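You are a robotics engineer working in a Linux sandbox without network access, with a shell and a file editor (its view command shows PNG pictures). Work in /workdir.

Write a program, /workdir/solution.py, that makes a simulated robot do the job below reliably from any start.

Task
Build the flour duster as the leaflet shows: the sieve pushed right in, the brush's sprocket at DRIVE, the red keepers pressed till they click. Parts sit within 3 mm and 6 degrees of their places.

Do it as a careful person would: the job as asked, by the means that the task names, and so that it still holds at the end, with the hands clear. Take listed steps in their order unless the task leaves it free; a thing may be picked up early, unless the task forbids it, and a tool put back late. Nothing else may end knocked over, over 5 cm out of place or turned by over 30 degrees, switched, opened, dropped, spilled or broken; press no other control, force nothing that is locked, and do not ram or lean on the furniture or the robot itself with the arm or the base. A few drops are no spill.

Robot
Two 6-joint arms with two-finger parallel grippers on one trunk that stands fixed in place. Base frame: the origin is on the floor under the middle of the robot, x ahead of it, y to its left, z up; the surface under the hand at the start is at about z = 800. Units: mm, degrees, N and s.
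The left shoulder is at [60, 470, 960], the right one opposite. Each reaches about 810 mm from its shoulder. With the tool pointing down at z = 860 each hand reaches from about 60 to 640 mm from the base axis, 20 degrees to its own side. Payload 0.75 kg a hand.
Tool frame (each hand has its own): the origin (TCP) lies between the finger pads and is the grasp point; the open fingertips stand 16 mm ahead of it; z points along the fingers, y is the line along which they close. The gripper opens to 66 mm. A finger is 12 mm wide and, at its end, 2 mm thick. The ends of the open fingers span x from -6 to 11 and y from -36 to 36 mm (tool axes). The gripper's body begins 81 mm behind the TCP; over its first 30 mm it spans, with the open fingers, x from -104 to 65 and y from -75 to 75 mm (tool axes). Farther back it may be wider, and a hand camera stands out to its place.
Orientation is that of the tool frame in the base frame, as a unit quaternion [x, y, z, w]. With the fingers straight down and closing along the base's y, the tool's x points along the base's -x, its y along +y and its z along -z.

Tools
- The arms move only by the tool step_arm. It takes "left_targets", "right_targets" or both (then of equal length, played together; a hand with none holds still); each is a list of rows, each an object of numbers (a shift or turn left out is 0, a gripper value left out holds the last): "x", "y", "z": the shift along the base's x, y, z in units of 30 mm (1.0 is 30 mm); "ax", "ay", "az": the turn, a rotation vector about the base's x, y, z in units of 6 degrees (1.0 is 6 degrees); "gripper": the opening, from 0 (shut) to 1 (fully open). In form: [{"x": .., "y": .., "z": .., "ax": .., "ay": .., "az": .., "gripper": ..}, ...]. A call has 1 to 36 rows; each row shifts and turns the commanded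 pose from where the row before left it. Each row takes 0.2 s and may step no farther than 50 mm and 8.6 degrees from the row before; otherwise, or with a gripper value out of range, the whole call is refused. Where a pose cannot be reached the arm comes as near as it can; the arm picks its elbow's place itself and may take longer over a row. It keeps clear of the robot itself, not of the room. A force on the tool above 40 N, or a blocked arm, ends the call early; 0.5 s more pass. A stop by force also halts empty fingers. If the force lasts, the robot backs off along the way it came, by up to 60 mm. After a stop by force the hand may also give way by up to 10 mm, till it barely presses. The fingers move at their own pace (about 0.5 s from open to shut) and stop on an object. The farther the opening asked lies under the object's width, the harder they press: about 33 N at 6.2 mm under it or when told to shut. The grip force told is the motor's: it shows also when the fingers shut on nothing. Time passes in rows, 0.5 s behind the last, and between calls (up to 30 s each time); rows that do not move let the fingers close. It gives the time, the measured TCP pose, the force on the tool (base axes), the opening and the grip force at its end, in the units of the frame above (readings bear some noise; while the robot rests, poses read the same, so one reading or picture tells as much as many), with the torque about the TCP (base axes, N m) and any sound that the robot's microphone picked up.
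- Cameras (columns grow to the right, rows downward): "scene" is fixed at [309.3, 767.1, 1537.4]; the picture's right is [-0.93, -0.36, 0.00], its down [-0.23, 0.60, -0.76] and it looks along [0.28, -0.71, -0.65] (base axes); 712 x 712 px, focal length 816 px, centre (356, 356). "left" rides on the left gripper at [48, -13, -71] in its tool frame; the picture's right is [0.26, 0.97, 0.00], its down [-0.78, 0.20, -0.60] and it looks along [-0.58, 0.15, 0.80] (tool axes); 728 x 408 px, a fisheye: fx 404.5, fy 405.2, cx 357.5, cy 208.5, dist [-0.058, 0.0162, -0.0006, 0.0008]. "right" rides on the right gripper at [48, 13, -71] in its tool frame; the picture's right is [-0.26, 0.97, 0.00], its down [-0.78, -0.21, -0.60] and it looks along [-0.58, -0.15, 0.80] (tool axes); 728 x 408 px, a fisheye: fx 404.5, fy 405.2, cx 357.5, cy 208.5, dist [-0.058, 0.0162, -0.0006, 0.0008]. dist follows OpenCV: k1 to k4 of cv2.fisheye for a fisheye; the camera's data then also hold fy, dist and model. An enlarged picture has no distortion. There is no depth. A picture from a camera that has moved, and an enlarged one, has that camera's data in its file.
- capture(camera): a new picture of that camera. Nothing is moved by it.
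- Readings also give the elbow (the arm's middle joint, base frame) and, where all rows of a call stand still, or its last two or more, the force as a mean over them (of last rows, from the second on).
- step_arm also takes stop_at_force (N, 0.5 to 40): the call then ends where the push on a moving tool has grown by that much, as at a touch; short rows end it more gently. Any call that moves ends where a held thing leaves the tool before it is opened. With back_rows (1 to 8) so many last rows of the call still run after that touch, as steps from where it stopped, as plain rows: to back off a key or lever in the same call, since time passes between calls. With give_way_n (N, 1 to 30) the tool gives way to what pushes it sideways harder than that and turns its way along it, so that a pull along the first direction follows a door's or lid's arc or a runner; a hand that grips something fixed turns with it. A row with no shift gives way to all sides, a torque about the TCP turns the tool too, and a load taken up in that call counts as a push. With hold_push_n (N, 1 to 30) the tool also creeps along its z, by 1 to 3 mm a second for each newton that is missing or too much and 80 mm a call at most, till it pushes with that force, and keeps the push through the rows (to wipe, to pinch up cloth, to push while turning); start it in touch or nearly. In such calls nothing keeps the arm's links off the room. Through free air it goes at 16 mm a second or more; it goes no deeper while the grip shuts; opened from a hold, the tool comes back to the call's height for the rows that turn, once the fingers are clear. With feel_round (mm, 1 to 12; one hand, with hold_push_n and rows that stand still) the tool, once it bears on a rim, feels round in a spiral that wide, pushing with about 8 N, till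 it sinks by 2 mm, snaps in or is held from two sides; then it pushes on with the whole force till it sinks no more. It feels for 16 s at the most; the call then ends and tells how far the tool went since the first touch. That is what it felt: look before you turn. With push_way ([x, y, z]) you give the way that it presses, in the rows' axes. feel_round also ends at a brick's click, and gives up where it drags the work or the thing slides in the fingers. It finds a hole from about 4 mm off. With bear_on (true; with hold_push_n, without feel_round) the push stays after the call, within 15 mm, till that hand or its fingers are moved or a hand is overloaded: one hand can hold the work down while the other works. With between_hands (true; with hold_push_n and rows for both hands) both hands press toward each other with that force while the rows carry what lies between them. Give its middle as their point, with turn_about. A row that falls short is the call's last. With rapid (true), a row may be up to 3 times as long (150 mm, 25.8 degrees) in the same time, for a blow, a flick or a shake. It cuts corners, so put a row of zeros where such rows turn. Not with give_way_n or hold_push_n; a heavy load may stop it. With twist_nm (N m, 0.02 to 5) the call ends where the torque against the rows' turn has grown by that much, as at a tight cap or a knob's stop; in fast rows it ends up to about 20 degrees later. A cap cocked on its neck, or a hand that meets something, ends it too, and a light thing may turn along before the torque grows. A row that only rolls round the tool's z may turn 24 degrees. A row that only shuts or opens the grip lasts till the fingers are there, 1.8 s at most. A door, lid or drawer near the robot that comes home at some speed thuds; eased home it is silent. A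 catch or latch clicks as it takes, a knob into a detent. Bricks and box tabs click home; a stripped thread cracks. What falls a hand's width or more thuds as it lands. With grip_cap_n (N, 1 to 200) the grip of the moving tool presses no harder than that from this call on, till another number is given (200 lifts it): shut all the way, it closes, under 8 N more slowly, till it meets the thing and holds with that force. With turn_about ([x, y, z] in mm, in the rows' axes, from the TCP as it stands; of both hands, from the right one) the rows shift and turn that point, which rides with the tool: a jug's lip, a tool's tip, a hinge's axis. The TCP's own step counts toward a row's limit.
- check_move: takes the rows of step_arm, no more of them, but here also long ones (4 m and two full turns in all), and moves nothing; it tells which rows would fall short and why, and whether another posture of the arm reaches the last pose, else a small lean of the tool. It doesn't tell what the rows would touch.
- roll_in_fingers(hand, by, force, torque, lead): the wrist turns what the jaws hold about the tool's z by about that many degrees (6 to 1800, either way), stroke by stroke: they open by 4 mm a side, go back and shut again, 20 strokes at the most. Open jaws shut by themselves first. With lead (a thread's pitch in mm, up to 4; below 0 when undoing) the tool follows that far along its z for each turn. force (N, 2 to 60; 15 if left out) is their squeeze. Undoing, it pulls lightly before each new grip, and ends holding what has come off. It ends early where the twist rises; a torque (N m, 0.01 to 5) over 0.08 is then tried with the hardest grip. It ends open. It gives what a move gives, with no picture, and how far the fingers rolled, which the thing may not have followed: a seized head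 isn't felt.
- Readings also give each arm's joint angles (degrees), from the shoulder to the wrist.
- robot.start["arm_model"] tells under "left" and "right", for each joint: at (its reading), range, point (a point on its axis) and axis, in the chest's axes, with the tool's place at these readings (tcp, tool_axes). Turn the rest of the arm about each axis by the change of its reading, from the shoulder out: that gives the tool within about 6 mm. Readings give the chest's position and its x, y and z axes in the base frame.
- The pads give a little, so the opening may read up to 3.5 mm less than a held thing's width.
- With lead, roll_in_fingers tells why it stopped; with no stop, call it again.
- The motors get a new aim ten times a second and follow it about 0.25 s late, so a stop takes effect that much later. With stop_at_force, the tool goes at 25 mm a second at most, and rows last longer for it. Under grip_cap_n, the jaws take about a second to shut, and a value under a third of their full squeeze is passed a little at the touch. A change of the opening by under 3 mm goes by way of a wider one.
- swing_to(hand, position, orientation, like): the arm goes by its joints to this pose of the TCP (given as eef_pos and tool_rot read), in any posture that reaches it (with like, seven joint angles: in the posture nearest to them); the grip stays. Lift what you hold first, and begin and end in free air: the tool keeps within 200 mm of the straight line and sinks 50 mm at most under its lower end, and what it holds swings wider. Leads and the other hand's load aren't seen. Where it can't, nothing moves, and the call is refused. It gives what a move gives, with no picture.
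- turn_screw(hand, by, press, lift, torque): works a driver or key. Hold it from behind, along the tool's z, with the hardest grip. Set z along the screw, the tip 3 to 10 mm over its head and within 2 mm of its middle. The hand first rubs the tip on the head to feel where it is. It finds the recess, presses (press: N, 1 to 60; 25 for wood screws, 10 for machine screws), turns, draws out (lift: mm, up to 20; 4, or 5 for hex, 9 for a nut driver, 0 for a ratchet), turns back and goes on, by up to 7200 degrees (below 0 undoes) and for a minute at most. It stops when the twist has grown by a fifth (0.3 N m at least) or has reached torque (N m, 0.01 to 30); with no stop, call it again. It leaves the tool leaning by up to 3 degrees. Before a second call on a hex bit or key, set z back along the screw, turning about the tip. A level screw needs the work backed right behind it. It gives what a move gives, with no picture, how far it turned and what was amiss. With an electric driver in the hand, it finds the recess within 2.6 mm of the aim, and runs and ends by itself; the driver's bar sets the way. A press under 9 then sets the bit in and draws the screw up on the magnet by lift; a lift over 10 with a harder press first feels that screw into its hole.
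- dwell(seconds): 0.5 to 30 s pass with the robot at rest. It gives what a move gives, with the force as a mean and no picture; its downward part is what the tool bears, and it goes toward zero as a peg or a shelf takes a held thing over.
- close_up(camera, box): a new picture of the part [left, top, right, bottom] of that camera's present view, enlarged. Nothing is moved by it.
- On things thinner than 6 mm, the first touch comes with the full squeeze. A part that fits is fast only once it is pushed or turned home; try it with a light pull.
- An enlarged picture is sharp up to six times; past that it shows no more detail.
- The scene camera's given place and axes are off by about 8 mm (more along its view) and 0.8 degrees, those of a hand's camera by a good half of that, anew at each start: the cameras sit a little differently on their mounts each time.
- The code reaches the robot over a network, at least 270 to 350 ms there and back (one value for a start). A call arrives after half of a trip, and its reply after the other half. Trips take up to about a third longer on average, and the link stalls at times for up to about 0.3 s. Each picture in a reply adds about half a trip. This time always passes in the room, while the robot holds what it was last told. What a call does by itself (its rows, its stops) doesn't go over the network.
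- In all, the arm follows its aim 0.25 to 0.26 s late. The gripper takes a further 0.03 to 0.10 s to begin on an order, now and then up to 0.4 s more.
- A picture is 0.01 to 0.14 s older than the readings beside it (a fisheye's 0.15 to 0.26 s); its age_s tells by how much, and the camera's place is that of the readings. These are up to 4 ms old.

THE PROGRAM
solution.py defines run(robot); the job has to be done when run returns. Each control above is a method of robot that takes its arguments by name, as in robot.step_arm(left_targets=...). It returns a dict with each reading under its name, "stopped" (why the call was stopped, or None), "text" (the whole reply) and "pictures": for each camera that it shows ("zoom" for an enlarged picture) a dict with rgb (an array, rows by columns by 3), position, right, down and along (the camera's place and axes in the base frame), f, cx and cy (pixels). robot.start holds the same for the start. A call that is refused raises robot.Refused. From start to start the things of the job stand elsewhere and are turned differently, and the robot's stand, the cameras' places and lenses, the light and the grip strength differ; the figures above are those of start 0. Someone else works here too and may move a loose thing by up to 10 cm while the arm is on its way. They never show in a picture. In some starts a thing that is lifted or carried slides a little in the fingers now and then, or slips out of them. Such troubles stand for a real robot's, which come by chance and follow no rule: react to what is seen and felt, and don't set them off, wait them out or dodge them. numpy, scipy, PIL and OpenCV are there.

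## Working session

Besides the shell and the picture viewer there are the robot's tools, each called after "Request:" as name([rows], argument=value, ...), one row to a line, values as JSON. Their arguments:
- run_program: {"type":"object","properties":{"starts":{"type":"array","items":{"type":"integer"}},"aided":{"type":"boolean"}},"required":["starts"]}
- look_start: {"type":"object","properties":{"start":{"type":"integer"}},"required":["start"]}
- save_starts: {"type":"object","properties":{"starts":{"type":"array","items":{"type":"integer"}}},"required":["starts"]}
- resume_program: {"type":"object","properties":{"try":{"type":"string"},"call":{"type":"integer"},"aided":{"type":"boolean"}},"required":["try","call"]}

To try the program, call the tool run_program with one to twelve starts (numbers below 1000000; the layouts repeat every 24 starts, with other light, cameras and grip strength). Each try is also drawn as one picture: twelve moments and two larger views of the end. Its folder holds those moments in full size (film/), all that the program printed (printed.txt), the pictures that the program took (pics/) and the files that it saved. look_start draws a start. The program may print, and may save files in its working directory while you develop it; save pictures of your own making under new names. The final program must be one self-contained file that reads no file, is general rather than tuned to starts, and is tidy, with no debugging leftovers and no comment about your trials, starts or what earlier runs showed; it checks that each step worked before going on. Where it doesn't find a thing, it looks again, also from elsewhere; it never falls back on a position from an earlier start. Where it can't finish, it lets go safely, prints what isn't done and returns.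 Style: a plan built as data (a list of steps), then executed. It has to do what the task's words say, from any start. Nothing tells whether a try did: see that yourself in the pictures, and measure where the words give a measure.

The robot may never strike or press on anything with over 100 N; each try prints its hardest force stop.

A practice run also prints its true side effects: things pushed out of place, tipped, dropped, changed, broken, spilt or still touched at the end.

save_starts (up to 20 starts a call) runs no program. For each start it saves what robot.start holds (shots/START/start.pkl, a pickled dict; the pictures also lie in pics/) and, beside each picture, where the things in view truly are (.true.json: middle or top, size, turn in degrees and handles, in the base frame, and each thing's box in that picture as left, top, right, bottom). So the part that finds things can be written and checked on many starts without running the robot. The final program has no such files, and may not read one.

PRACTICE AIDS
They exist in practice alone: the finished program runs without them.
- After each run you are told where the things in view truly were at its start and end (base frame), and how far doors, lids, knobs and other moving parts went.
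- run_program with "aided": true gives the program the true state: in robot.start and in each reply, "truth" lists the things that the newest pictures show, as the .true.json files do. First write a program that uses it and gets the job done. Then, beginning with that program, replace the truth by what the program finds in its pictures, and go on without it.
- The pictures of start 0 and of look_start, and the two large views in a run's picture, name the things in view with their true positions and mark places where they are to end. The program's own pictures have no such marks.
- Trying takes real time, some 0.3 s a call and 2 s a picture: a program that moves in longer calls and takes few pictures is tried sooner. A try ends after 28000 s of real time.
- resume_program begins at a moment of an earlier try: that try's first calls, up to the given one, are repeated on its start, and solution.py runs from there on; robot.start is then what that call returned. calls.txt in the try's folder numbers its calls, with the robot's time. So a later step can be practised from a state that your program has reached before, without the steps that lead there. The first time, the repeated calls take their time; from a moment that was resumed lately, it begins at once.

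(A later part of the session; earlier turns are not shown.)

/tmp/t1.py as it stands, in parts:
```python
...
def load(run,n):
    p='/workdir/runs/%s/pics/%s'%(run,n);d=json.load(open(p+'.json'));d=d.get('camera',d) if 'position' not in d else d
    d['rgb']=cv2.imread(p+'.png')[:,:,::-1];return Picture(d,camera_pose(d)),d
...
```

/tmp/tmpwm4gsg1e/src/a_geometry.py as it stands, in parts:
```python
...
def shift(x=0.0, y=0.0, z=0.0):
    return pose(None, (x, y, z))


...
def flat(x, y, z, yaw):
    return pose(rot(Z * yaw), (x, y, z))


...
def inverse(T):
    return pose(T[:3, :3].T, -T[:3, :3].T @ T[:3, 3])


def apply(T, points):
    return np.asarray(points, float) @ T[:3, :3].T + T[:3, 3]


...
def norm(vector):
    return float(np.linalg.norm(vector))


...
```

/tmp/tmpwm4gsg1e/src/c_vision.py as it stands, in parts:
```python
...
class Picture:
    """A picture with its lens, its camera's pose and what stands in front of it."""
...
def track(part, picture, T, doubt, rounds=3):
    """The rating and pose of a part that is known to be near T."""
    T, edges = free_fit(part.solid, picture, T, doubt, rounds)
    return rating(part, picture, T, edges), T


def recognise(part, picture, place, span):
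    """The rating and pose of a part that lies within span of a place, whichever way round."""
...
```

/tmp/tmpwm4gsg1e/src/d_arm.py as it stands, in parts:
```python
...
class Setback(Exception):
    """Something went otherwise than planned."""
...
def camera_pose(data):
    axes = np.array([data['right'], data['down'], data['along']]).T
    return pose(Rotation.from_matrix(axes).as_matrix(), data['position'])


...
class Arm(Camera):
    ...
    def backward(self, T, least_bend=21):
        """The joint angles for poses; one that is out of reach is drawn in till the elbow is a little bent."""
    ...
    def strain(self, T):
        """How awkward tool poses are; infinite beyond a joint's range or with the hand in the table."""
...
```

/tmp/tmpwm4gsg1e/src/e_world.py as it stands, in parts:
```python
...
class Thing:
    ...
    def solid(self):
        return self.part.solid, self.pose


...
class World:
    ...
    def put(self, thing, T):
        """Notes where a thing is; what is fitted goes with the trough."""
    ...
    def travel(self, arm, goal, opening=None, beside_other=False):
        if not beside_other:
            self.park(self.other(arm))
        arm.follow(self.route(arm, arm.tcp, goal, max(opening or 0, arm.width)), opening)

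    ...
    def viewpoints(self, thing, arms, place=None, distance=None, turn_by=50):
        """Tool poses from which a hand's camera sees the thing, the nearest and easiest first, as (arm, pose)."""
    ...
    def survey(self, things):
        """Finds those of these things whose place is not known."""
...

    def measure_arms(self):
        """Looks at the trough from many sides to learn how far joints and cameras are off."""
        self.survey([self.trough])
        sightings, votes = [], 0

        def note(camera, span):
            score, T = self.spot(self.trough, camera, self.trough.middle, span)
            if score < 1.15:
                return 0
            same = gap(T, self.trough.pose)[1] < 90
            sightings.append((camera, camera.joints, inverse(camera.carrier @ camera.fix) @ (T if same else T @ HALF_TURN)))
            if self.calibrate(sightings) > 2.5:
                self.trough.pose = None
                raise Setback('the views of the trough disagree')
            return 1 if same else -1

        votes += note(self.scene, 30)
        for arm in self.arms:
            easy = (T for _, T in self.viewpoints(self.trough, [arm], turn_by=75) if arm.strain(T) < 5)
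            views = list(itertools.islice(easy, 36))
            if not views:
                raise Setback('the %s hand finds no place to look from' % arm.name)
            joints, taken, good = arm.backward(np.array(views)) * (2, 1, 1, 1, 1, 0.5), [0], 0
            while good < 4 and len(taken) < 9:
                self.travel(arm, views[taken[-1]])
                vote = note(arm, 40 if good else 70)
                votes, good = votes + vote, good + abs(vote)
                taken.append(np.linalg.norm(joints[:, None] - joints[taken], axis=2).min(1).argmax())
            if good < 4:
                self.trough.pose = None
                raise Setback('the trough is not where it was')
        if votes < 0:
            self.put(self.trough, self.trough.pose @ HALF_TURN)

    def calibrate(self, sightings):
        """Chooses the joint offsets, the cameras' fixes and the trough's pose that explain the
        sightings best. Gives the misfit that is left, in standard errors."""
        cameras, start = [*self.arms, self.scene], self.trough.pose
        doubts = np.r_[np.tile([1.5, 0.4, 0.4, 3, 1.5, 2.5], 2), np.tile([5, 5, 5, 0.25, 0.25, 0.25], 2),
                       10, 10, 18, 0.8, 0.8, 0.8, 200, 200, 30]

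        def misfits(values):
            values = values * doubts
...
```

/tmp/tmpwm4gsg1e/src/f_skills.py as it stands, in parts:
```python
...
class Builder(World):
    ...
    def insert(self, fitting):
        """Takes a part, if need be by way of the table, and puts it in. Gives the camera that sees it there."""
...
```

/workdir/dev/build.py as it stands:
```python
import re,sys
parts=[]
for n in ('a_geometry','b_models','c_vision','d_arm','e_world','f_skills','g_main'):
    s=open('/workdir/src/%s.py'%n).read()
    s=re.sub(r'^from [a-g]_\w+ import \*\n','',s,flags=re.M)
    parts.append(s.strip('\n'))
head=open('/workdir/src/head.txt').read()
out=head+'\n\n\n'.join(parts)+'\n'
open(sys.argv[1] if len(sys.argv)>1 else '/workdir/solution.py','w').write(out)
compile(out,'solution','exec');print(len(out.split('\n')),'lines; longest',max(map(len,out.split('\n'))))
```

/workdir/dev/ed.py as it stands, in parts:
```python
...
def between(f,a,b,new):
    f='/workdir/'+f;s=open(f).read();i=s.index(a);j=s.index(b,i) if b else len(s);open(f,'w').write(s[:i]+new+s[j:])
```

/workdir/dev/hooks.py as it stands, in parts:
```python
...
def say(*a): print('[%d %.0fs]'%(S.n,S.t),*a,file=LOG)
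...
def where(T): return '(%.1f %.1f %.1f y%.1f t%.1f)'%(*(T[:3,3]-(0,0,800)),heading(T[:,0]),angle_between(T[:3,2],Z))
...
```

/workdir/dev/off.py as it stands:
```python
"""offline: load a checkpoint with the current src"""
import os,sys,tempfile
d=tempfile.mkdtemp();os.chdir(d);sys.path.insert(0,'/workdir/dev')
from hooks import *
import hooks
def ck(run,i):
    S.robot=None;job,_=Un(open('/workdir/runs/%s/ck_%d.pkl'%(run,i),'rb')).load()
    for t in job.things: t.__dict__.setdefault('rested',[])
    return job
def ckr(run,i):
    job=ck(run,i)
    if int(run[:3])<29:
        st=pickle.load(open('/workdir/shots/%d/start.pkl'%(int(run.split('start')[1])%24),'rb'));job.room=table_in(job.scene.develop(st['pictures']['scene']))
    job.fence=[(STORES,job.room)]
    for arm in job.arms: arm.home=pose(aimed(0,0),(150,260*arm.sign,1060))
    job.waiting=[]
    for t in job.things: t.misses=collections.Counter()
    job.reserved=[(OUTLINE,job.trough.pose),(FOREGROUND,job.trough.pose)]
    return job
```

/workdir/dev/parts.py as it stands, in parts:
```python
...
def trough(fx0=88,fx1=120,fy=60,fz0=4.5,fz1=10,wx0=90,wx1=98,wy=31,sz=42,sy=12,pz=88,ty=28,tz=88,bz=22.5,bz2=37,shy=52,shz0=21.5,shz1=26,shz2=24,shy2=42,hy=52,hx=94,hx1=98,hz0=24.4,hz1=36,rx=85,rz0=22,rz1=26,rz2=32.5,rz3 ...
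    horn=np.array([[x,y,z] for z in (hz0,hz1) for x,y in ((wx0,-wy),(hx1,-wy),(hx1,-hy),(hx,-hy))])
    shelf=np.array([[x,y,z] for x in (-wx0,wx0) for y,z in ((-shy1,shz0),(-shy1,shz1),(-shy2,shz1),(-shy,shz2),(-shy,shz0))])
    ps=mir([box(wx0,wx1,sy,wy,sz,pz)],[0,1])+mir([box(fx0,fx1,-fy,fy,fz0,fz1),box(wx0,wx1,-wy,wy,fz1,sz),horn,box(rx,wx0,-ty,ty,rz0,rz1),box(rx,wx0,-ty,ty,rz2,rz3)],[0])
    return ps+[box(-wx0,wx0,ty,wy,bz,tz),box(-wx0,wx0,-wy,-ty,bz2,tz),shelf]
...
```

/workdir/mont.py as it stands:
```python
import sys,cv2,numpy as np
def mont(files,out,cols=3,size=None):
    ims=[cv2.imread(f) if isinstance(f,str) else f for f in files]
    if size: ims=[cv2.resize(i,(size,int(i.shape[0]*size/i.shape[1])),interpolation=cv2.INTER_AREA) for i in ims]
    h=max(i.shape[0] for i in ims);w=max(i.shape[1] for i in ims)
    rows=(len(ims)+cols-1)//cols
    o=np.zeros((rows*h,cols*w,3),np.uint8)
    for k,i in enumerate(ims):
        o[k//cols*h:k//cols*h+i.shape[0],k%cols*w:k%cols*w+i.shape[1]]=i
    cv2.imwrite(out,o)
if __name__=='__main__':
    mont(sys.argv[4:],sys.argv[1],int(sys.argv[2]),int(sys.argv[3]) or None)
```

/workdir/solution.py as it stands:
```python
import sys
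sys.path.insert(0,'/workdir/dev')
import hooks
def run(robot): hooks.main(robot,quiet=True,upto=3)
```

```bash
cd /workdir && cat > dev/t115.py <<'E'
import sys,json;sys.path.insert(0,'/workdir/dev')
from off import *
job=ck('041_start115',3);arm=job.left
true=flat(470,-84,800,163)
import glob
for n in ('014_left','017_zoom','020_zoom','030_left','033_zoom','036_zoom','046_zoom','049_zoom','052_zoom'):
    f='/workdir/runs/040_start115/pics/'+n
    d=json.load(open(f+'.json'));d['rgb']=cv2.imread(f+'.png')[:,:,::-1].copy()
    arm.reading=camera_pose(d)@inverse(arm.lens.camera)
    if 'zoom' in n: print('  along',end=' ')
    arm.joints=arm.backward(arm.reading,0)
    p=Picture(d,camera_pose(d))
    for k in range(3):
        s,T=recognise(TROUGH,p,apply(true,TROUGH.solid.middle)+(0,0,0) if k==0 else apply(true,TROUGH.solid.middle)+np.random.default_rng(k).normal(size=3)*8,40)
        o=track(TROUGH,p,T@HALF_TURN,(2,6,2,2))
        print(n,'%.2f'%s,where(T),'| flipped %.2f'%o[0],where(o[1]))
E
python dev/t115.py; python mont.py v/a.png 2 600 runs/041_start115/fits/013_spot_trough.jpg runs/041_start115/fits/015_spot_trough.jpg
```

```text
014_left 1.85 (480.1 -88.2 4.4 y158.0 t5.5) | flipped 1.43 (479.7 -87.1 5.1 y-22.1 t5.6)
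014_left 1.45 (487.2 -91.1 4.9 y158.0 t5.4) | flipped 1.13 (488.9 -91.1 -1.6 y-22.3 t6.3)
014_left 1.89 (480.0 -88.2 4.3 y158.0 t5.5) | flipped 1.42 (479.7 -87.1 5.1 y-22.1 t5.6)
  along 017_zoom 1.73 (466.6 -72.6 -17.6 y-21.8 t5.4) | flipped 1.65 (466.6 -72.3 -17.6 y158.2 t5.3)
017_zoom 1.73 (466.6 -72.6 -17.6 y-21.8 t5.4) | flipped 1.65 (466.6 -72.3 -17.6 y158.2 t5.3)
017_zoom 1.73 (466.6 -72.6 -17.6 y-21.8 t5.4) | flipped 1.65 (466.6 -72.3 -17.6 y158.2 t5.3)
  along 020_zoom 1.88 (483.3 -95.8 22.6 y158.2 t5.0) | flipped 1.51 (483.1 -95.9 22.7 y-21.8 t4.9)
020_zoom 1.88 (483.3 -95.8 22.6 y158.2 t5.0) | flipped 1.52 (483.1 -95.9 22.7 y-21.8 t4.9)
020_zoom 1.88 (483.3 -95.8 22.6 y158.2 t5.0) | flipped 1.51 (483.1 -95.9 22.7 y-21.8 t4.9)
030_left 1.87 (479.2 -88.6 3.7 y158.0 t5.5) | flipped 1.37 (478.7 -87.4 4.5 y-22.2 t5.6)
030_left 1.39 (486.6 -91.6 4.3 y158.0 t5.5) | flipped 1.01 (485.6 -89.5 5.7 y-22.2 t5.8)
030_left 1.87 (479.2 -88.6 3.7 y158.0 t5.5) | flipped 1.37 (478.8 -87.4 4.5 y-22.2 t5.6)
  along 033_zoom 1.82 (467.5 -72.8 -17.4 y-21.8 t5.4) | flipped 1.67 (467.6 -72.4 -17.3 y158.2 t5.4)
033_zoom 1.82 (467.5 -72.8 -17.4 y-21.8 t5.4) | flipped 1.67 (467.6 -72.4 -17.3 y158.2 t5.4)
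033_zoom 1.82 (467.5 -72.8 -17.4 y-21.8 t5.4) | flipped 1.67 (467.6 -72.4 -17.3 y158.2 t5.4)
  along 036_zoom 1.86 (483.3 -95.7 22.5 y158.2 t5.1) | flipped 1.51 (483.1 -95.8 22.6 y-21.8 t5.0)
036_zoom 1.86 (483.3 -95.7 22.5 y158.2 t5.1) | flipped 1.51 (483.1 -95.8 22.6 y-21.8 t5.0)
036_zoom 1.86 (483.3 -95.7 22.6 y158.2 t5.1) | flipped 1.51 (483.1 -95.8 22.6 y-21.8 t5.0)
  along 046_zoom 1.80 (480.3 -88.5 4.2 y158.1 t5.5) | flipped 1.55 (480.2 -88.1 4.5 y-22.0 t5.5)
046_zoom 1.80 (480.3 -88.5 4.2 y158.1 t5.5) | flipped 1.55 (480.2 -88.1 4.5 y-22.0 t5.5)
046_zoom 1.80 (480.3 -88.5 4.2 y158.1 t5.5) | flipped 1.55 (480.2 -88.1 4.5 y-22.0 t5.5)
  along 049_zoom 1.84 (467.5 -72.5 -17.6 y-21.8 t5.4) | flipped 1.68 (467.5 -72.2 -17.5 y158.2 t5.4)
049_zoom 1.84 (467.5 -72.5 -17.6 y-21.8 t5.4) | flipped 1.68 (467.5 -72.2 -17.5 y158.2 t5.4)
049_zoom 1.84 (467.5 -72.5 -17.6 y-21.8 t5.4) | flipped 1.68 (467.5 -72.2 -17.5 y158.2 t5.4)
  along 052_zoom 1.80 (483.7 -97.1 23.5 y158.1 t5.2) | flipped 1.46 (483.6 -97.1 23.6 y-21.9 t5.1)
052_zoom 1.80 (483.7 -97.1 23.5 y158.1 t5.2) | flipped 1.46 (483.6 -97.1 23.6 y-21.9 t5.1)
052_zoom 1.80 (483.7 -97.1 23.5 y158.1 t5.2) | flipped 1.46 (483.6 -97.1 23.6 y-21.9 t5.1)
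```

View /workdir/v/a.png

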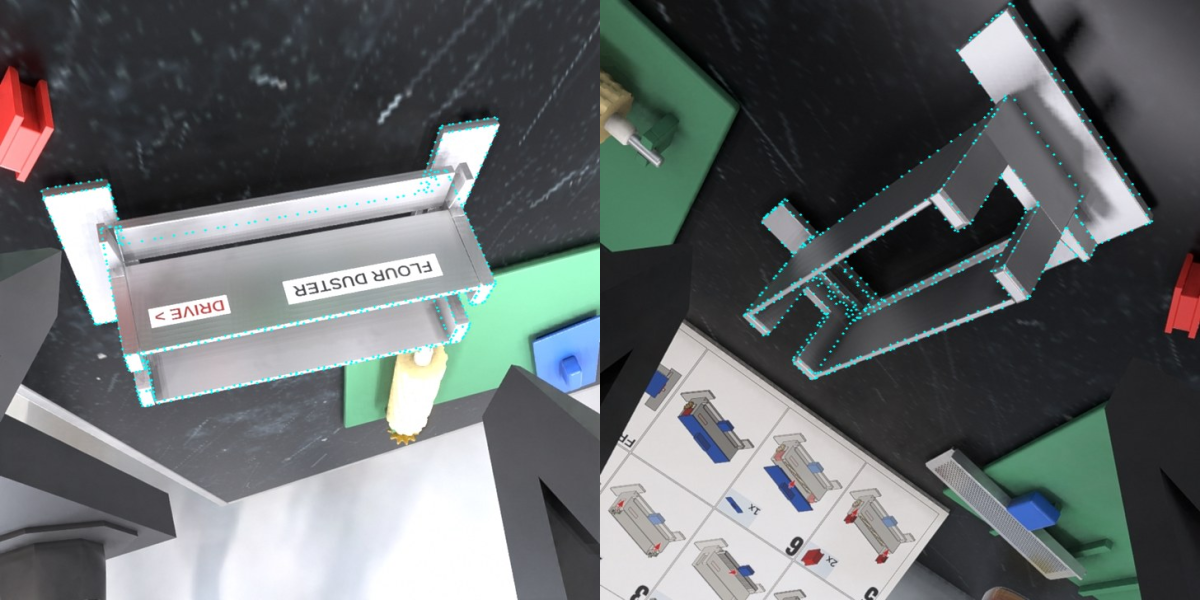

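```bash
cd /workdir && python - <<'E'
import sys;sys.path.insert(0,'dev')
from ed import *
between('src/e_world.py','    def measure_arms(self):','    def calibrate','''    def measure_arms(self):
        """Looks at the trough from many sides to learn how far joints and cameras are off.
        A view that disagrees with the others is left out. The views vote on which end is which."""
        self.survey([self.trough])
        sightings, votes = [], []

        def note(camera, span):
            score, T = self.spot(self.trough, camera, self.trough.middle, span)
            if score > 1.15:
                votes.append(gap(T, self.trough.pose)[1] < 90)
                seen = inverse(camera.carrier @ camera.fix) @ (T if votes[-1] else T @ HALF_TURN)
                sightings.append((camera, camera.joints, seen))
                if self.calibrate(sightings) > 2:
                    sightings[:] = min(itertools.combinations(sightings, len(sightings) - 1), key=self.calibrate)
                    self.calibrate(sightings)
            return sum(source is camera for source, _, _ in sightings)

        note(self.scene, 30)
        for arm in self.arms:
            easy = (T for _, T in self.viewpoints(self.trough, [arm], turn_by=75) if arm.strain(T) < 5)
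            views = list(itertools.islice(easy, 36))
            if not views:
                raise Setback('the %s hand finds no place to look from' % arm.name)
            joints, taken, good = arm.backward(np.array(views)) * (2, 1, 1, 1, 1, 0.5), [0], 0
            while good < 4 and len(taken) < 9:
                self.travel(arm, views[taken[-1]])
                good = note(arm, 40 if good else 70)
                taken.append(np.linalg.norm(joints[:, None] - joints[taken], axis=2).min(1).argmax())
            if good < 4 or self.calibrate(sightings) > 2:
                self.trough.pose = None
                raise Setback('the views of the trough disagree')
        if np.mean(votes) < 0.5:
            self.put(self.trough, self.trough.pose @ HALF_TURN)

''')
E
grep -h "calib" runs/03[0137]_*/trace.txt | awk '{print $4}' | sort -n | awk '{a[NR]=$1} END{print NR, a[int(NR/2)], a[int(NR*.9)], a[int(NR*.99)], a[NR-2],a[NR-1],a[NR]}'
for f in runs/03[0137]_*/trace.txt; do grep calib $f | tail -1 | awk '{printf "%s ", $4}'; done; echo
cat >> dev/hooks.py <<'E'
def wrong_views(table):
    """dev: spoil the n-th sighting of the trough"""
    start=int(os.getcwd().split('start')[-1]);n=[0];f=World.spot
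    def spot(job,thing,*a):
        s,T=f(job,thing,*a)
        if sys._getframe(1).f_code.co_name=='note':
            n[0]+=1
            if n[0] in table[start]: say('SPOILT');T=shift(7,-3,0.5)@T
        return s,T
    World.spot=spot
E
dev/stub.sh "quiet=True,upto=3,begin=lambda job:hooks.wrong_views({115:[2],101:[3,7],102:[1,6],104:[5,10]})"
```

```text
399 0.39 0.65 1.09 1.18 8.34 9.24
0.39 0.63 0.56 0.43 0.55 0.44 0.45 0.52 0.49 0.56 0.46 0.94 0.42 0.70 0.66 0.41 0.51 0.37 0.65 0.98 0.49 0.55 0.67 0.37 0.50 0.61 0.83 0.57 0.54 0.76 0.64 0.45 0.58 0.53 0.43 0.44 0.55 0.44 0.47 0.48 0.55 0.33 0.67 
```

Request:
run_program(starts=[115,101,102,104], aided=true)

```text
start 115: the program ran to its end; ended at 108 s after 28 calls; force stops 0; side effects: none; picture: runs/042_start115/film.png
truly, at the start (base frame, mm): flour duster trough middle [470.0, -84.0, 844.0], turned 163.0 degrees; sieve drawer middle [697.0, 144.0, 822.0], turned -92.0 degrees; shaft bearing middle [351.0, 298.0, 809.0], turned -112.0 degrees; shaft bearing middle [488.0, 249.0, 808.0], turned 2.0 degrees; brush roller middle [528.0, -354.0, 833.0], turned -100.0 degrees; duster lid middle [696.0, -461.0, 824.0], turned -81.0 degrees; bearing keeper middle [411.0, 236.0, 813.0], turned -123.0 degrees; bearing keeper middle [390.0, 53.0, 813.0], turned -55.0 degrees; green fittings board middle [602.0, -363.0, 818.0], turned -100.0 degrees
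truly, at the end (base frame, mm): flour duster trough middle [470.0, -84.0, 844.0], turned 163.0 degrees; sieve drawer middle [697.0, 144.0, 822.0], turned -92.0 degrees; shaft bearing middle [351.0, 298.0, 809.0], turned -112.0 degrees; shaft bearing middle [488.0, 249.0, 808.0], turned 2.0 degrees; brush roller middle [528.0, -354.0, 833.0], turned -100.0 degrees; duster lid middle [696.0, -461.0, 824.0], turned -81.0 degrees; bearing keeper middle [411.0, 236.0, 813.0], turned -123.0 degrees; bearing keeper middle [390.0, 53.0, 813.0], turned -55.0 degrees; green fittings board middle [602.0, -363.0, 818.0], turned -100.0 degrees
truly, parts that move: dial turns from 0 (shut) to 355 (open) degrees: 0 at the start, 0 to 0 on the way, 0 at the end

start 101: the program ran to its end; ended at 97 s after 26 calls; force stops 0; side effects: none; picture: runs/042_start101/film.png
truly, at the start (base frame, mm): flour duster trough middle [523.0, -130.0, 844.0], turned 9.0 degrees; sieve drawer middle [721.0, 310.0, 824.0], turned 91.0 degrees; shaft bearing middle [630.0, 380.0, 817.0], turned -23.0 degrees; shaft bearing middle [626.0, 52.0, 809.0], turned 102.0 degrees; brush roller middle [551.0, -383.0, 833.0], turned -89.0 degrees; duster lid middle [708.0, -438.0, 824.0], turned -116.0 degrees; bearing keeper middle [551.0, 257.0, 821.0], turned -148.0 degrees; bearing keeper middle [651.0, 123.0, 808.0], turned 29.0 degrees; tool box lid middle [570.0, 835.0, 975.0], turned to -0.0 degrees (shut 0.0, open 100.0); steel tool box middle [575.0, 844.0, 885.0], turned -90.0 degrees
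truly, at the end (base frame, mm): flour duster trough middle [523.0, -130.0, 844.0], turned 9.0 degrees; sieve drawer middle [721.0, 310.0, 824.0], turned 91.0 degrees; shaft bearing middle [630.0, 380.0, 817.0], turned -23.0 degrees; shaft bearing middle [626.0, 52.0, 809.0], turned 102.0 degrees; brush roller middle [551.0, -383.0, 833.0], turned -89.0 degrees; duster lid middle [708.0, -438.0, 824.0], turned -116.0 degrees; bearing keeper middle [551.0, 257.0, 821.0], turned -148.0 degrees; bearing keeper middle [651.0, 123.0, 808.0], turned 29.0 degrees; green fittings board middle [625.0, -378.0, 818.0], turned -89.0 degrees
truly, parts that move: tool box lid turns from 0 (shut) to 100 (open) degrees: -0 at the start, -0 to -0 on the way, -0 at the end; dial turns from 0 (shut) to 355 (open) degrees: 0 at the start, 0 to 0 on the way, 0 at the end

start 102: the program ran to its end; ended at 132 s after 28 calls; force stops 0; side effects: none; picture: runs/042_start102/film.png
truly, at the start (base frame, mm): flour duster trough middle [447.0, 46.0, 844.0], turned 177.0 degrees; sieve drawer middle [671.0, 295.0, 817.0], turned -67.0 degrees; shaft bearing middle [599.0, 143.0, 809.0], turned 63.0 degrees; shaft bearing middle [465.0, 487.0, 817.0], turned -27.0 degrees; brush roller middle [529.0, -226.0, 833.0], turned -98.0 degrees; duster lid middle [692.0, -125.0, 824.0], turned 94.0 degrees; bearing keeper middle [489.0, 443.0, 821.0], turned -117.0 degrees; bearing keeper middle [534.0, 367.0, 821.0], turned 39.0 degrees; green parts board middle [588.0, 400.0, 808.0], turned -70.0 degrees; green fittings board middle [604.0, -232.0, 818.0], turned -98.0 degrees
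truly, at the end (base frame, mm): flour duster trough middle [447.0, 46.0, 844.0], turned 177.0 degrees; sieve drawer middle [671.0, 295.0, 817.0], turned -67.0 degrees; shaft bearing middle [599.0, 143.0, 809.0], turned 63.0 degrees; shaft bearing middle [465.0, 487.0, 817.0], turned -27.0 degrees; brush roller middle [529.0, -226.0, 833.0], turned -98.0 degrees; duster lid middle [692.0, -125.0, 824.0], turned 94.0 degrees; bearing keeper middle [489.0, 443.0, 821.0], turned -117.0 degrees; bearing keeper middle [534.0, 367.0, 821.0], turned 39.0 degrees

start 104: the program ran to its end; ended at 95 s after 26 calls; force stops 0; side effects: none; picture: runs/042_start104/film.png
truly, at the start (base frame, mm): flour duster trough middle [604.0, 33.0, 844.0], turned -126.0 degrees; sieve drawer middle [716.0, 361.0, 824.0], turned 16.0 degrees; shaft bearing middle [582.0, 319.0, 817.0], turned 124.0 degrees; shaft bearing middle [569.0, 216.0, 817.0], turned 56.0 degrees; brush roller middle [512.0, -326.0, 833.0], turned -76.0 degrees; duster lid middle [646.0, -377.0, 824.0], turned -97.0 degrees; bearing keeper middle [559.0, 458.0, 821.0], turned -102.0 degrees; bearing keeper middle [533.0, 347.0, 821.0], turned 18.0 degrees; green parts board middle [610.0, 334.0, 808.0], turned -87.0 degrees; green fittings board middle [584.0, -304.0, 818.0], turned -76.0 degrees
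truly, at the end (base frame, mm): flour duster trough middle [604.0, 33.0, 844.0], turned -126.0 degrees; sieve drawer middle [716.0, 361.0, 824.0], turned 16.0 degrees; shaft bearing middle [582.0, 319.0, 817.0], turned 124.0 degrees; shaft bearing middle [569.0, 216.0, 817.0], turned 56.0 degrees; brush roller middle [512.0, -326.0, 833.0], turned -76.0 degrees; duster lid middle [646.0, -377.0, 824.0], turned -97.0 degrees; bearing keeper middle [559.0, 458.0, 821.0], turned -102.0 degrees; bearing keeper middle [533.0, 347.0, 821.0], turned 18.0 degrees; green fittings board middle [584.0, -304.0, 818.0], turned -76.0 degrees
truly, parts that move: dial turns from 0 (shut) to 355 (open) degrees: 0 at the start, 0 to 0 on the way, 0 at the end
```

```bash
cd /workdir && for s in 115 101 102 104; do echo == $s; grep -v "step\|fix" runs/042_start$s/trace.txt | awk '/calib/{printf "c%s ",$4;last=$0;next} /SPOILT/{printf "SPOILT ";next} /spot/{printf "\n%s %s: ",$5,$6;next} {print}END{print last}'; done
```

```text
== 115

scene 1.93: 
scene 1.91: c0.06 
left 1.93: SPOILT c0.12 
left 1.72: c0.40 
left 1.88: c2.72 c0.40 c0.59 c0.21 c3.05 c0.21 
left 1.83: c0.36 
left 1.72: c0.46 c0.46 
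right 1.57: c0.43 
right 1.96: c0.57 
right 1.60: c0.73 
right 1.84: c0.74 c0.74 [28 107s] cpu 61
[28 107s] calib 0.74 [ 1.7 -0.2 -0.1 -3.5  1.1 -3.9] [-0.5  0.  -0.1  2.  -1.1  0.7] (472.9 -82.0 0.0 y163.0 t0.0) 3.1s
== 101

scene 1.71: 
scene 1.72: c0.07 
left 1.80: c0.09 
left 2.05: SPOILT c0.55 
left 1.84: c0.80 
left 2.06: c0.97 c0.97 
right 1.66: c0.91 
right 1.65: SPOILT c1.08 
right 1.79: c1.03 
right 1.76: c1.04 c1.04 [26 96s] cpu 52
[26 96s] calib 1.04 [ 1.3 -0.3  0.2 -3.   2.  -0. ] [-2.1 -0.4  0.6  5.   1.5 -2.5] (518.6 -129.8 0.0 y9.3 t0.0) 3.4s
== 102

scene 1.99: 
scene 2.03: SPOILT c0.09 
left 1.90: c0.13 
left 1.72: c0.23 
left 1.75: c0.75 
left 1.59: c0.78 c0.78 
right 1.40: SPOILT c0.72 
right 1.63: c1.08 
right 1.88: c1.13 
right 1.51: c2.86 c1.13 c3.00 c2.25 c0.71 c3.00 c2.97 c2.97 c3.02 c3.01 c0.71 
right 1.62: c0.70 c0.70 [28 131s] cpu 83
[28 131s] calib 0.70 [ 0.9  0.2 -0.2 -1.8 -0.1  0.3] [ 0.2  0.2 -0.3 -0.  -1.5  1.2] (450.9 47.3 0.0 y177.5 t0.0) 1.6s
== 104

scene 1.83: 
scene 1.81: c0.02 
left 1.57: c0.07 
left 1.69: c0.30 
left 1.70: c0.53 
left 1.65: SPOILT c1.41 c1.41 
right 1.88: c1.31 
right 1.81: c1.25 
right 1.97: c1.18 
right 1.90: c1.15 c1.15 [26 95s] cpu 53
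[26 95s] calib 1.15 [-0.5 -0.8  1.2  0.8 -1.2  5.1] [ 1.  -0.1 -0.  -2.  -0.3  0.3] (602.7 34.7 0.0 y-125.5 t0.0) 3.5s
```

```bash
cd /workdir && python dev/build.py
```

```text
2066 lines; longest 125
```

Request:
run_program(starts=[123,124,125,126,128,129,130,131,132,133,134,135], aided=false)

```text
start 123: the program ran to its end; ended at 753 s after 302 calls; force stops 0; side effects: none; picture: runs/043_start123/film.png
truly, at the start (base frame, mm): flour duster trough middle [618.0, 59.0, 844.0], turned 11.0 degrees; sieve drawer middle [703.0, 358.0, 824.0], turned -87.0 degrees; shaft bearing middle [492.0, 250.0, 814.0], turned -52.0 degrees; shaft bearing middle [555.0, 244.0, 817.0], turned -125.0 degrees; brush roller middle [551.0, -259.0, 833.0], turned -91.0 degrees; duster lid middle [677.0, -195.0, 824.0], turned 62.0 degrees; bearing keeper middle [377.0, 341.0, 813.0], turned -11.0 degrees; bearing keeper middle [489.0, 348.0, 819.0], turned -78.0 degrees
truly, at the end (base frame, mm): flour duster trough middle [377.0, 39.0, 844.0], turned -140.0 degrees; sieve drawer middle [360.0, 57.0, 837.0], turned -140.0 degrees; shaft bearing middle [449.0, 100.0, 851.0], turned 40.0 degrees; shaft bearing middle [305.0, -21.0, 851.0], turned -140.0 degrees; brush roller middle [374.0, 37.0, 856.0], turned -140.0 degrees; duster lid middle [377.0, 39.0, 896.0], turned 40.0 degrees; bearing keeper middle [305.0, -21.0, 874.0], turned 40.0 degrees; bearing keeper middle [448.0, 100.0, 874.0], turned 41.0 degrees
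truly, parts that move: dial turns from 0 (shut) to 355 (open) degrees: 0 at the start, 0 to 0 on the way, 0 at the end
push the sieve in: the sieve has shifted in the fingers
push the sieve in: the sieve has shifted in the fingers
push the sieve in: the left arm did not get there: stopped in row 1 (left hand): the held thing left the tool; the commanded pose is now the measured one
seat the bearing at DRIVE: the bearing is not where it was
The flour duster is built.

start 124: the program ran to its end; ended at 2001 s after 853 calls; force stops 0; side effects: none; picture: runs/043_start124/film.png
truly, at the start (base frame, mm): flour duster trough middle [655.0, -67.0, 844.0], turned -104.0 degrees; sieve drawer middle [742.0, 265.0, 824.0], turned -90.0 degrees; shaft bearing middle [567.0, 353.0, 816.0], turned -171.0 degrees; shaft bearing middle [502.0, 199.0, 816.0], turned -65.0 degrees; brush roller middle [512.0, -418.0, 833.0], turned -82.0 degrees; duster lid middle [507.0, -138.0, 816.0], turned -87.0 degrees; bearing keeper middle [428.0, 134.0, 813.0], turned -180.0 degrees; bearing keeper middle [575.0, 161.0, 821.0], turned -171.0 degrees; green parts board middle [640.0, 220.0, 808.0], turned -90.0 degrees
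truly, at the end (base frame, mm): flour duster trough middle [404.0, 21.0, 844.0], turned -146.0 degrees; sieve drawer middle [392.0, 41.0, 837.0], turned -146.0 degrees; shaft bearing middle [482.0, 73.0, 851.0], turned 34.0 degrees; shaft bearing middle [294.0, -14.0, 819.0], turned -158.0 degrees; brush roller middle [512.0, -418.0, 833.0], turned -82.0 degrees; duster lid middle [373.0, -314.0, 816.0], turned -89.0 degrees; bearing keeper middle [430.0, 246.0, 813.0], turned -119.0 degrees; bearing keeper middle [569.0, 181.0, 821.0], turned -175.0 degrees
truly, parts that move: dial turns from 0 (shut) to 355 (open) degrees: 0 at the start, 0 to 0 on the way, 0 at the end
seat the bearing at DRIVE: the bearing is nowhere to be seen
seat the bearing at DRIVE: the bearing is nowhere to be seen
seat the bearing at DRIVE: the bearing is nowhere to be seen
seat the bearing at DRIVE: the bearing is nowhere to be seen
seat the bearing at DRIVE: the bearing is nowhere to be seen
seat the bearing at DRIVE: the bearing is nowhere to be seen
seat the bearing at DRIVE: the bearing is nowhere to be seen
seat the bearing at DRIVE: the bearing is nowhere to be seen
seat the bearing at DRIVE: the bearing is nowhere to be seen
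seat the bearing at DRIVE: the bearing is nowhere to be seen
seat the bearing at DRIVE: the bearing is nowhere to be seen
seat the bearing at DRIVE: the bearing is nowhere to be seen
Not done: seat the bearing at DRIVE, lay the brush in, click in the keeper opposite DRIVE, click in the keeper at DRIVE, check that the sieve is still right in, put the lid on, take the hands away

start 125: the program ran to its end; ended at 2256 s after 1257 calls; force stops 0; side effects: none; picture: runs/043_start125/film.png
truly, at the start (base frame, mm): flour duster trough middle [523.0, -130.0, 844.0], turned 9.0 degrees; sieve drawer middle [721.0, 310.0, 824.0], turned 91.0 degrees; shaft bearing middle [630.0, 380.0, 817.0], turned -23.0 degrees; shaft bearing middle [626.0, 52.0, 809.0], turned 102.0 degrees; brush roller middle [551.0, -383.0, 833.0], turned -89.0 degrees; duster lid middle [708.0, -438.0, 824.0], turned -116.0 degrees; bearing keeper middle [551.0, 257.0, 821.0], turned -148.0 degrees; bearing keeper middle [651.0, 123.0, 808.0], turned 29.0 degrees; tool box lid middle [570.0, 835.0, 975.0], turned to -0.0 degrees (shut 0.0, open 100.0); steel tool box middle [575.0, 844.0, 885.0], turned -90.0 degrees; dial middle [540.0, 500.0, 848.0], turned to 0.0 degrees (shut 0.0, open 355.0); kitchen timer middle [540.0, 500.0, 817.0], turned -90.0 degrees
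truly, at the end (base frame, mm): flour duster trough middle [392.0, 49.0, 844.0], turned -142.0 degrees; sieve drawer middle [378.0, 68.0, 837.0], turned -142.0 degrees; shaft bearing middle [466.0, 107.0, 851.0], turned -142.0 degrees; shaft bearing middle [318.0, -9.0, 851.0], turned 38.0 degrees; brush roller middle [389.0, 46.0, 856.0], turned -142.0 degrees; duster lid middle [707.0, -438.0, 824.0], turned -116.0 degrees; bearing keeper middle [466.0, 107.0, 874.0], turned -141.0 degrees; bearing keeper middle [318.0, -10.0, 874.0], turned 38.0 degrees
truly, parts that move: tool box lid turns from 0 (shut) to 100 (open) degrees: -0 at the start, -0 to -0 on the way, -0 at the end; dial turns from 0 (shut) to 355 (open) degrees: 0 at the start, 0 to 0 on the way, 0 at the end
click in the keeper at DRIVE: the keeper does not sit in its place
click in the keeper at DRIVE: the keeper does not sit in its place
click in the keeper at DRIVE: the keeper does not sit in its place
click in the keeper at DRIVE: the keeper does not sit in its place
click in the keeper at DRIVE: the keeper does not sit in its place
click in the keeper at DRIVE: the keeper does not sit in its place
click in the keeper at DRIVE: the keeper does not sit in its place
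click in the keeper at DRIVE: the keeper does not sit in its place
click in the keeper at DRIVE: the keeper does not sit in its place
click in the keeper at DRIVE: the keeper does not sit in its place
click in the keeper at DRIVE: the keeper does not sit in its place
click in the keeper at DRIVE: the keeper does not sit in its place
Not done: click in the keeper at DRIVE, check that the sieve is still right in, put the lid on, take the hands away

start 126: the program ran to its end; ended at 676 s after 276 calls; force stops 0; side effects: none; picture: runs/043_start126/film.png
truly, at the start (base frame, mm): flour duster trough middle [447.0, 46.0, 844.0], turned 177.0 degrees; sieve drawer middle [671.0, 295.0, 817.0], turned -67.0 degrees; shaft bearing middle [599.0, 143.0, 809.0], turned 63.0 degrees; shaft bearing middle [465.0, 487.0, 817.0], turned -27.0 degrees; brush roller middle [529.0, -226.0, 833.0], turned -98.0 degrees; duster lid middle [692.0, -126.0, 824.0], turned 94.0 degrees; bearing keeper middle [489.0, 443.0, 821.0], turned -117.0 degrees; bearing keeper middle [534.0, 367.0, 821.0], turned 39.0 degrees; green parts board middle [588.0, 400.0, 808.0], turned -70.0 degrees; green fittings board middle [604.0, -233.0, 818.0], turned -98.0 degrees; dial middle [540.0, 650.0, 848.0], turned to 0.0 degrees (shut 0.0, open 355.0); kitchen timer middle [540.0, 650.0, 817.0], turned -90.0 degrees
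truly, at the end (base frame, mm): flour duster trough middle [389.0, 49.0, 844.0], turned -146.0 degrees; sieve drawer middle [377.0, 70.0, 837.0], turned -146.0 degrees; shaft bearing middle [311.0, -3.0, 851.0], turned 34.0 degrees; brush roller middle [386.0, 46.0, 856.0], turned -146.0 degrees; duster lid middle [390.0, 49.0, 896.0], turned -146.0 degrees; bearing keeper middle [467.0, 102.0, 874.0], turned -146.0 degrees; bearing keeper middle [311.0, -3.0, 874.0], turned 34.0 degrees
truly, parts that move: dial turns from 0 (shut) to 355 (open) degrees: 0 at the start, 0 to 0 on the way, 0 at the end
lay the brush in: the right arm did not get there: stopped in row 7 (right hand): the held thing left the tool; the commanded pose is now the measured one
put the lid on: the right arm did not get there: stopped in row 10 (right hand): the held thing left the tool; the commanded pose is now the measured one
The flour duster is built.

start 128: the program ran to its end; ended at 640 s after 269 calls; force stops 0; side effects: none; picture: runs/043_start128/film.png
truly, at the start (base frame, mm): flour duster trough middle [604.0, 33.0, 844.0], turned -126.0 degrees; sieve drawer middle [716.0, 361.0, 824.0], turned 16.0 degrees; shaft bearing middle [582.0, 319.0, 817.0], turned 124.0 degrees; shaft bearing middle [569.0, 216.0, 817.0], turned 56.0 degrees; brush roller middle [512.0, -326.0, 833.0], turned -76.0 degrees; duster lid middle [646.0, -377.0, 824.0], turned -97.0 degrees; bearing keeper middle [559.0, 458.0, 821.0], turned -102.0 degrees; bearing keeper middle [533.0, 347.0, 821.0], turned 18.0 degrees; green parts board middle [610.0, 334.0, 808.0], turned -87.0 degrees; green fittings board middle [584.0, -304.0, 818.0], turned -76.0 degrees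; dial middle [540.0, 600.0, 848.0], turned to 0.0 degrees (shut 0.0, open 355.0); kitchen timer middle [540.0, 600.0, 817.0], turned -90.0 degrees
truly, at the end (base frame, mm): flour duster trough middle [378.0, 55.0, 844.0], turned -144.0 degrees; sieve drawer middle [364.0, 75.0, 837.0], turned -144.0 degrees; shaft bearing middle [455.0, 110.0, 851.0], turned 35.0 degrees; shaft bearing middle [302.0, 0.0, 851.0], turned 36.0 degrees; brush roller middle [375.0, 52.0, 856.0], turned -144.0 degrees; duster lid middle [379.0, 56.0, 896.0], turned -144.0 degrees; bearing keeper middle [455.0, 110.0, 874.0], turned -144.0 degrees; bearing keeper middle [302.0, 1.0, 874.0], turned 36.0 degrees
truly, parts that move: dial turns from 0 (shut) to 355 (open) degrees: 0 at the start, 0 to 0 on the way, 0 at the end
The flour duster is built.

start 129: the program ran to its end; ended at 736 s after 305 calls; force stops 0; side effects: none; picture: runs/043_start129/film.png
truly, at the start (base frame, mm): flour duster trough middle [618.0, 75.0, 844.0], turned -78.0 degrees; sieve drawer middle [736.0, 466.0, 820.0], turned 121.0 degrees; shaft bearing middle [581.0, 353.0, 817.0], turned 39.0 degrees; shaft bearing middle [458.0, 184.0, 809.0], turned -180.0 degrees; brush roller middle [568.0, -225.0, 833.0], turned -89.0 degrees; duster lid middle [352.0, -134.0, 816.0], turned -77.0 degrees; bearing keeper middle [357.0, 411.0, 813.0], turned -164.0 degrees; bearing keeper middle [610.0, 410.0, 821.0], turned -24.0 degrees; tool box lid middle [570.0, 985.0, 975.0], turned to -0.0 degrees (shut 0.0, open 100.0); dial middle [540.0, 650.0, 848.0], turned to 0.0 degrees (shut 0.0, open 355.0); kitchen timer middle [540.0, 650.0, 817.0], turned -90.0 degrees
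truly, at the end (base frame, mm): flour duster trough middle [374.0, 47.0, 844.0], turned -147.0 degrees; sieve drawer middle [361.0, 67.0, 837.0], turned -147.0 degrees; shaft bearing middle [453.0, 97.0, 851.0], turned 32.0 degrees; shaft bearing middle [294.0, -4.0, 851.0], turned -147.0 degrees; brush roller middle [370.0, 44.0, 856.0], turned -148.0 degrees; duster lid middle [374.0, 47.0, 896.0], turned -147.0 degrees; bearing keeper middle [453.0, 97.0, 874.0], turned -147.0 degrees; bearing keeper middle [295.0, -4.0, 874.0], turned -147.0 degrees
truly, parts that move: tool box lid turns from 0 (shut) to 100 (open) degrees: -0 at the start, -0 to -0 on the way, -0 at the end; dial turns from 0 (shut) to 355 (open) degrees: 0 at the start, 0 to 0 on the way, 0 at the end
push the sieve in: the left arm did not get there: stopped in row 7 (left hand): the held thing left the tool; the commanded pose is now the measured one
The flour duster is built.

start 130: the program ran to its end; ended at 773 s after 305 calls; force stops 0; side effects: none; picture: runs/043_start130/film.png
truly, at the start (base frame, mm): flour duster trough middle [403.0, 59.0, 844.0], turned 33.0 degrees; sieve drawer middle [441.0, 306.0, 812.0], turned -18.0 degrees; shaft bearing middle [567.0, 21.0, 809.0], turned 175.0 degrees; shaft bearing middle [582.0, 86.0, 809.0], turned 177.0 degrees; brush roller middle [515.0, -231.0, 833.0], turned -82.0 degrees; duster lid middle [650.0, -242.0, 824.0], turned 140.0 degrees; bearing keeper middle [593.0, 343.0, 821.0], turned 96.0 degrees; bearing keeper middle [608.0, 168.0, 813.0], turned 119.0 degrees; green fittings board middle [588.0, -217.0, 818.0], turned -82.0 degrees
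truly, at the end (base frame, mm): flour duster trough middle [373.0, 44.0, 844.0], turned -148.0 degrees; sieve drawer middle [360.0, 64.0, 837.0], turned -148.0 degrees; shaft bearing middle [293.0, -6.0, 851.0], turned -148.0 degrees; brush roller middle [369.0, 42.0, 856.0], turned -148.0 degrees; duster lid middle [373.0, 44.0, 896.0], turned 32.0 degrees; bearing keeper middle [452.0, 93.0, 874.0], turned 32.0 degrees; bearing keeper middle [293.0, -6.0, 874.0], turned 32.0 degrees
truly, parts that move: dial turns from 0 (shut) to 355 (open) degrees: 0 at the start, 0 to 0 on the way, 0 at the end
put the lid on: the lid is not where it was
put the lid on: the lid cannot be made out in the fingers
put the lid on: the lid cannot be made out in the fingers
The flour duster is built.

start 131: the program ran to its end; ended at 777 s after 315 calls; force stops 0; side effects: none; picture: runs/043_start131/film.png
truly, at the start (base frame, mm): flour duster trough middle [655.0, 9.0, 844.0], turned -89.0 degrees; sieve drawer middle [700.0, 339.0, 824.0], turned -84.0 degrees; shaft bearing middle [492.0, 204.0, 808.0], turned -130.0 degrees; shaft bearing middle [529.0, 114.0, 809.0], turned 122.0 degrees; brush roller middle [533.0, -331.0, 833.0], turned -74.0 degrees; duster lid middle [632.0, -305.0, 824.0], turned -95.0 degrees; bearing keeper middle [514.0, 309.0, 821.0], turned 76.0 degrees; bearing keeper middle [561.0, 213.0, 821.0], turned -52.0 degrees; tool box lid middle [570.0, 935.0, 975.0], turned to -0.0 degrees (shut 0.0, open 100.0); dial middle [540.0, 600.0, 848.0], turned to 0.0 degrees (shut 0.0, open 355.0); kitchen timer middle [540.0, 600.0, 817.0], turned -90.0 degrees; steel tool box middle [575.0, 944.0, 885.0], turned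 -90.0 degrees; green fittings board middle [604.0, -307.0, 818.0], turned -74.0 degrees
truly, at the end (base frame, mm): flour duster trough middle [381.0, 50.0, 844.0], turned -147.0 degrees; sieve drawer middle [368.0, 71.0, 837.0], turned -147.0 degrees; shaft bearing middle [303.0, -2.0, 851.0], turned -146.0 degrees; brush roller middle [378.0, 47.0, 856.0], turned -146.0 degrees; duster lid middle [381.0, 50.0, 896.0], turned -147.0 degrees; bearing keeper middle [459.0, 102.0, 874.0], turned 34.0 degrees; bearing keeper middle [302.0, -2.0, 874.0], turned -146.0 degrees
truly, parts that move: tool box lid turns from 0 (shut) to 100 (open) degrees: -0 at the start, -0 to -0 on the way, -0 at the end; dial turns from 0 (shut) to 355 (open) degrees: 0 at the start, 0 to 0 on the way, 0 at the end
bring the trough within reach: the trough is not where it was
The flour duster is built.

start 132: the program ran to its end; ended at 703 s after 294 calls; force stops 0; side effects: none; picture: runs/043_start132/film.png
truly, at the start (base frame, mm): flour duster trough middle [653.0, 58.0, 844.0], turned -2.0 degrees; sieve drawer middle [687.0, 201.0, 815.0], turned 177.0 degrees; shaft bearing middle [587.0, 335.0, 817.0], turned 166.0 degrees; shaft bearing middle [629.0, 415.0, 817.0], turned -128.0 degrees; brush roller middle [531.0, -283.0, 833.0], turned -100.0 degrees; duster lid middle [660.0, -300.0, 824.0], turned -100.0 degrees; bearing keeper middle [605.0, 377.0, 821.0], turned -95.0 degrees; bearing keeper middle [460.0, 158.0, 813.0], turned 30.0 degrees
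truly, at the end (base frame, mm): flour duster trough middle [382.0, 54.0, 844.0], turned -146.0 degrees; sieve drawer middle [369.0, 74.0, 837.0], turned -146.0 degrees; shaft bearing middle [304.0, 1.0, 851.0], turned -146.0 degrees; shaft bearing middle [461.0, 106.0, 851.0], turned -146.0 degrees; brush roller middle [379.0, 50.0, 856.0], turned -146.0 degrees; duster lid middle [382.0, 53.0, 896.0], turned -146.0 degrees; bearing keeper middle [460.0, 106.0, 874.0], turned -146.0 degrees; bearing keeper middle [304.0, 1.0, 874.0], turned 34.0 degrees
truly, parts that move: dial turns from 0 (shut) to 355 (open) degrees: 0 at the start, 0 to 0 on the way, 0 at the end
bring the trough within reach: the trough is not where it was
The flour duster is built.

start 133: the program ran to its end; ended at 677 s after 287 calls; force stops 0; side effects: none; picture: runs/043_start133/film.png
truly, at the start (base frame, mm): flour duster trough middle [666.0, 27.0, 844.0], turned -81.0 degrees; sieve drawer middle [708.0, 380.0, 824.0], turned 96.0 degrees; shaft bearing middle [484.0, 145.0, 809.0], turned -90.0 degrees; shaft bearing middle [486.0, 76.0, 809.0], turned 60.0 degrees; brush roller middle [536.0, -263.0, 833.0], turned -89.0 degrees; duster lid middle [663.0, -313.0, 824.0], turned -83.0 degrees; bearing keeper middle [449.0, 418.0, 813.0], turned -151.0 degrees; bearing keeper middle [540.0, 300.0, 821.0], turned -33.0 degrees; green fittings board middle [610.0, -257.0, 818.0], turned -89.0 degrees; green parts board middle [640.0, 320.0, 808.0], turned -90.0 degrees
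truly, at the end (base frame, mm): flour duster trough middle [383.0, 47.0, 844.0], turned -146.0 degrees; sieve drawer middle [369.0, 67.0, 837.0], turned -146.0 degrees; shaft bearing middle [305.0, -6.0, 851.0], turned -146.0 degrees; shaft bearing middle [461.0, 100.0, 851.0], turned 34.0 degrees; brush roller middle [380.0, 44.0, 856.0], turned -146.0 degrees; duster lid middle [383.0, 48.0, 896.0], turned 34.0 degrees; bearing keeper middle [460.0, 100.0, 874.0], turned -146.0 degrees; bearing keeper middle [305.0, -6.0, 874.0], turned -146.0 degrees
truly, parts that move: dial turns from 0 (shut) to 355 (open) degrees: 0 at the start, 0 to 0 on the way, 0 at the end
The flour duster is built.

start 134: the program ran to its end; ended at 665 s after 269 calls; force stops 0; side effects: none; picture: runs/043_start134/film.png
truly, at the start (base frame, mm): flour duster trough middle [624.0, 22.0, 844.0], turned -173.0 degrees; sieve drawer middle [635.0, 287.0, 820.0], turned 81.0 degrees; shaft bearing middle [530.0, 317.0, 817.0], turned -113.0 degrees; shaft bearing middle [408.0, 104.0, 809.0], turned -141.0 degrees; brush roller middle [526.0, -308.0, 833.0], turned -64.0 degrees; duster lid middle [618.0, -220.0, 824.0], turned 122.0 degrees; bearing keeper middle [529.0, 437.0, 821.0], turned -64.0 degrees; bearing keeper middle [470.0, 392.0, 813.0], turned -101.0 degrees; green fittings board middle [591.0, -272.0, 818.0], turned -64.0 degrees
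truly, at the end (base frame, mm): flour duster trough middle [385.0, 53.0, 844.0], turned -144.0 degrees; sieve drawer middle [371.0, 72.0, 837.0], turned -144.0 degrees; shaft bearing middle [461.0, 109.0, 851.0], turned -144.0 degrees; shaft bearing middle [308.0, -2.0, 851.0], turned -144.0 degrees; brush roller middle [382.0, 52.0, 856.0], turned -144.0 degrees; duster lid middle [386.0, 54.0, 896.0], turned -144.0 degrees; bearing keeper middle [461.0, 108.0, 874.0], turned -144.0 degrees; bearing keeper middle [309.0, -2.0, 874.0], turned -144.0 degrees
truly, parts that move: dial turns from 0 (shut) to 355 (open) degrees: 0 at the start, 0 to 0 on the way, 0 at the end
push the sieve in: the sieve is not where it was
The flour duster is built.

start 135: the program ran to its end; ended at 751 s after 316 calls; force stops 0; side effects: none; picture: runs/043_start135/film.png
truly, at the start (base frame, mm): flour duster trough middle [668.0, -67.0, 844.0], turned -84.0 degrees; sieve drawer middle [711.0, 220.0, 824.0], turned -90.0 degrees; shaft bearing middle [630.0, 333.0, 817.0], turned -87.0 degrees; shaft bearing middle [556.0, -145.0, 809.0], turned 38.0 degrees; brush roller middle [511.0, -376.0, 833.0], turned -87.0 degrees; duster lid middle [601.0, -419.0, 824.0], turned 90.0 degrees; bearing keeper middle [410.0, 86.0, 813.0], turned 34.0 degrees; bearing keeper middle [482.0, 123.0, 808.0], turned -115.0 degrees; green parts board middle [640.0, 220.0, 808.0], turned -90.0 degrees; green fittings board middle [585.0, -368.0, 818.0], turned -87.0 degrees
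truly, at the end (base frame, mm): flour duster trough middle [374.0, 25.0, 844.0], turned -145.0 degrees; sieve drawer middle [360.0, 45.0, 837.0], turned -145.0 degrees; shaft bearing middle [451.0, 79.0, 851.0], turned -145.0 degrees; shaft bearing middle [297.0, -28.0, 851.0], turned -145.0 degrees; brush roller middle [370.0, 24.0, 856.0], turned -145.0 degrees; duster lid middle [373.0, 25.0, 896.0], turned 35.0 degrees; bearing keeper middle [297.0, -28.0, 874.0], turned 35.0 degrees; bearing keeper middle [451.0, 79.0, 874.0], turned -145.0 degrees
truly, parts that move: dial turns from 0 (shut) to 355 (open) degrees: 0 at the start, 0 to 0 on the way, 0 at the end
The flour duster is built.
```

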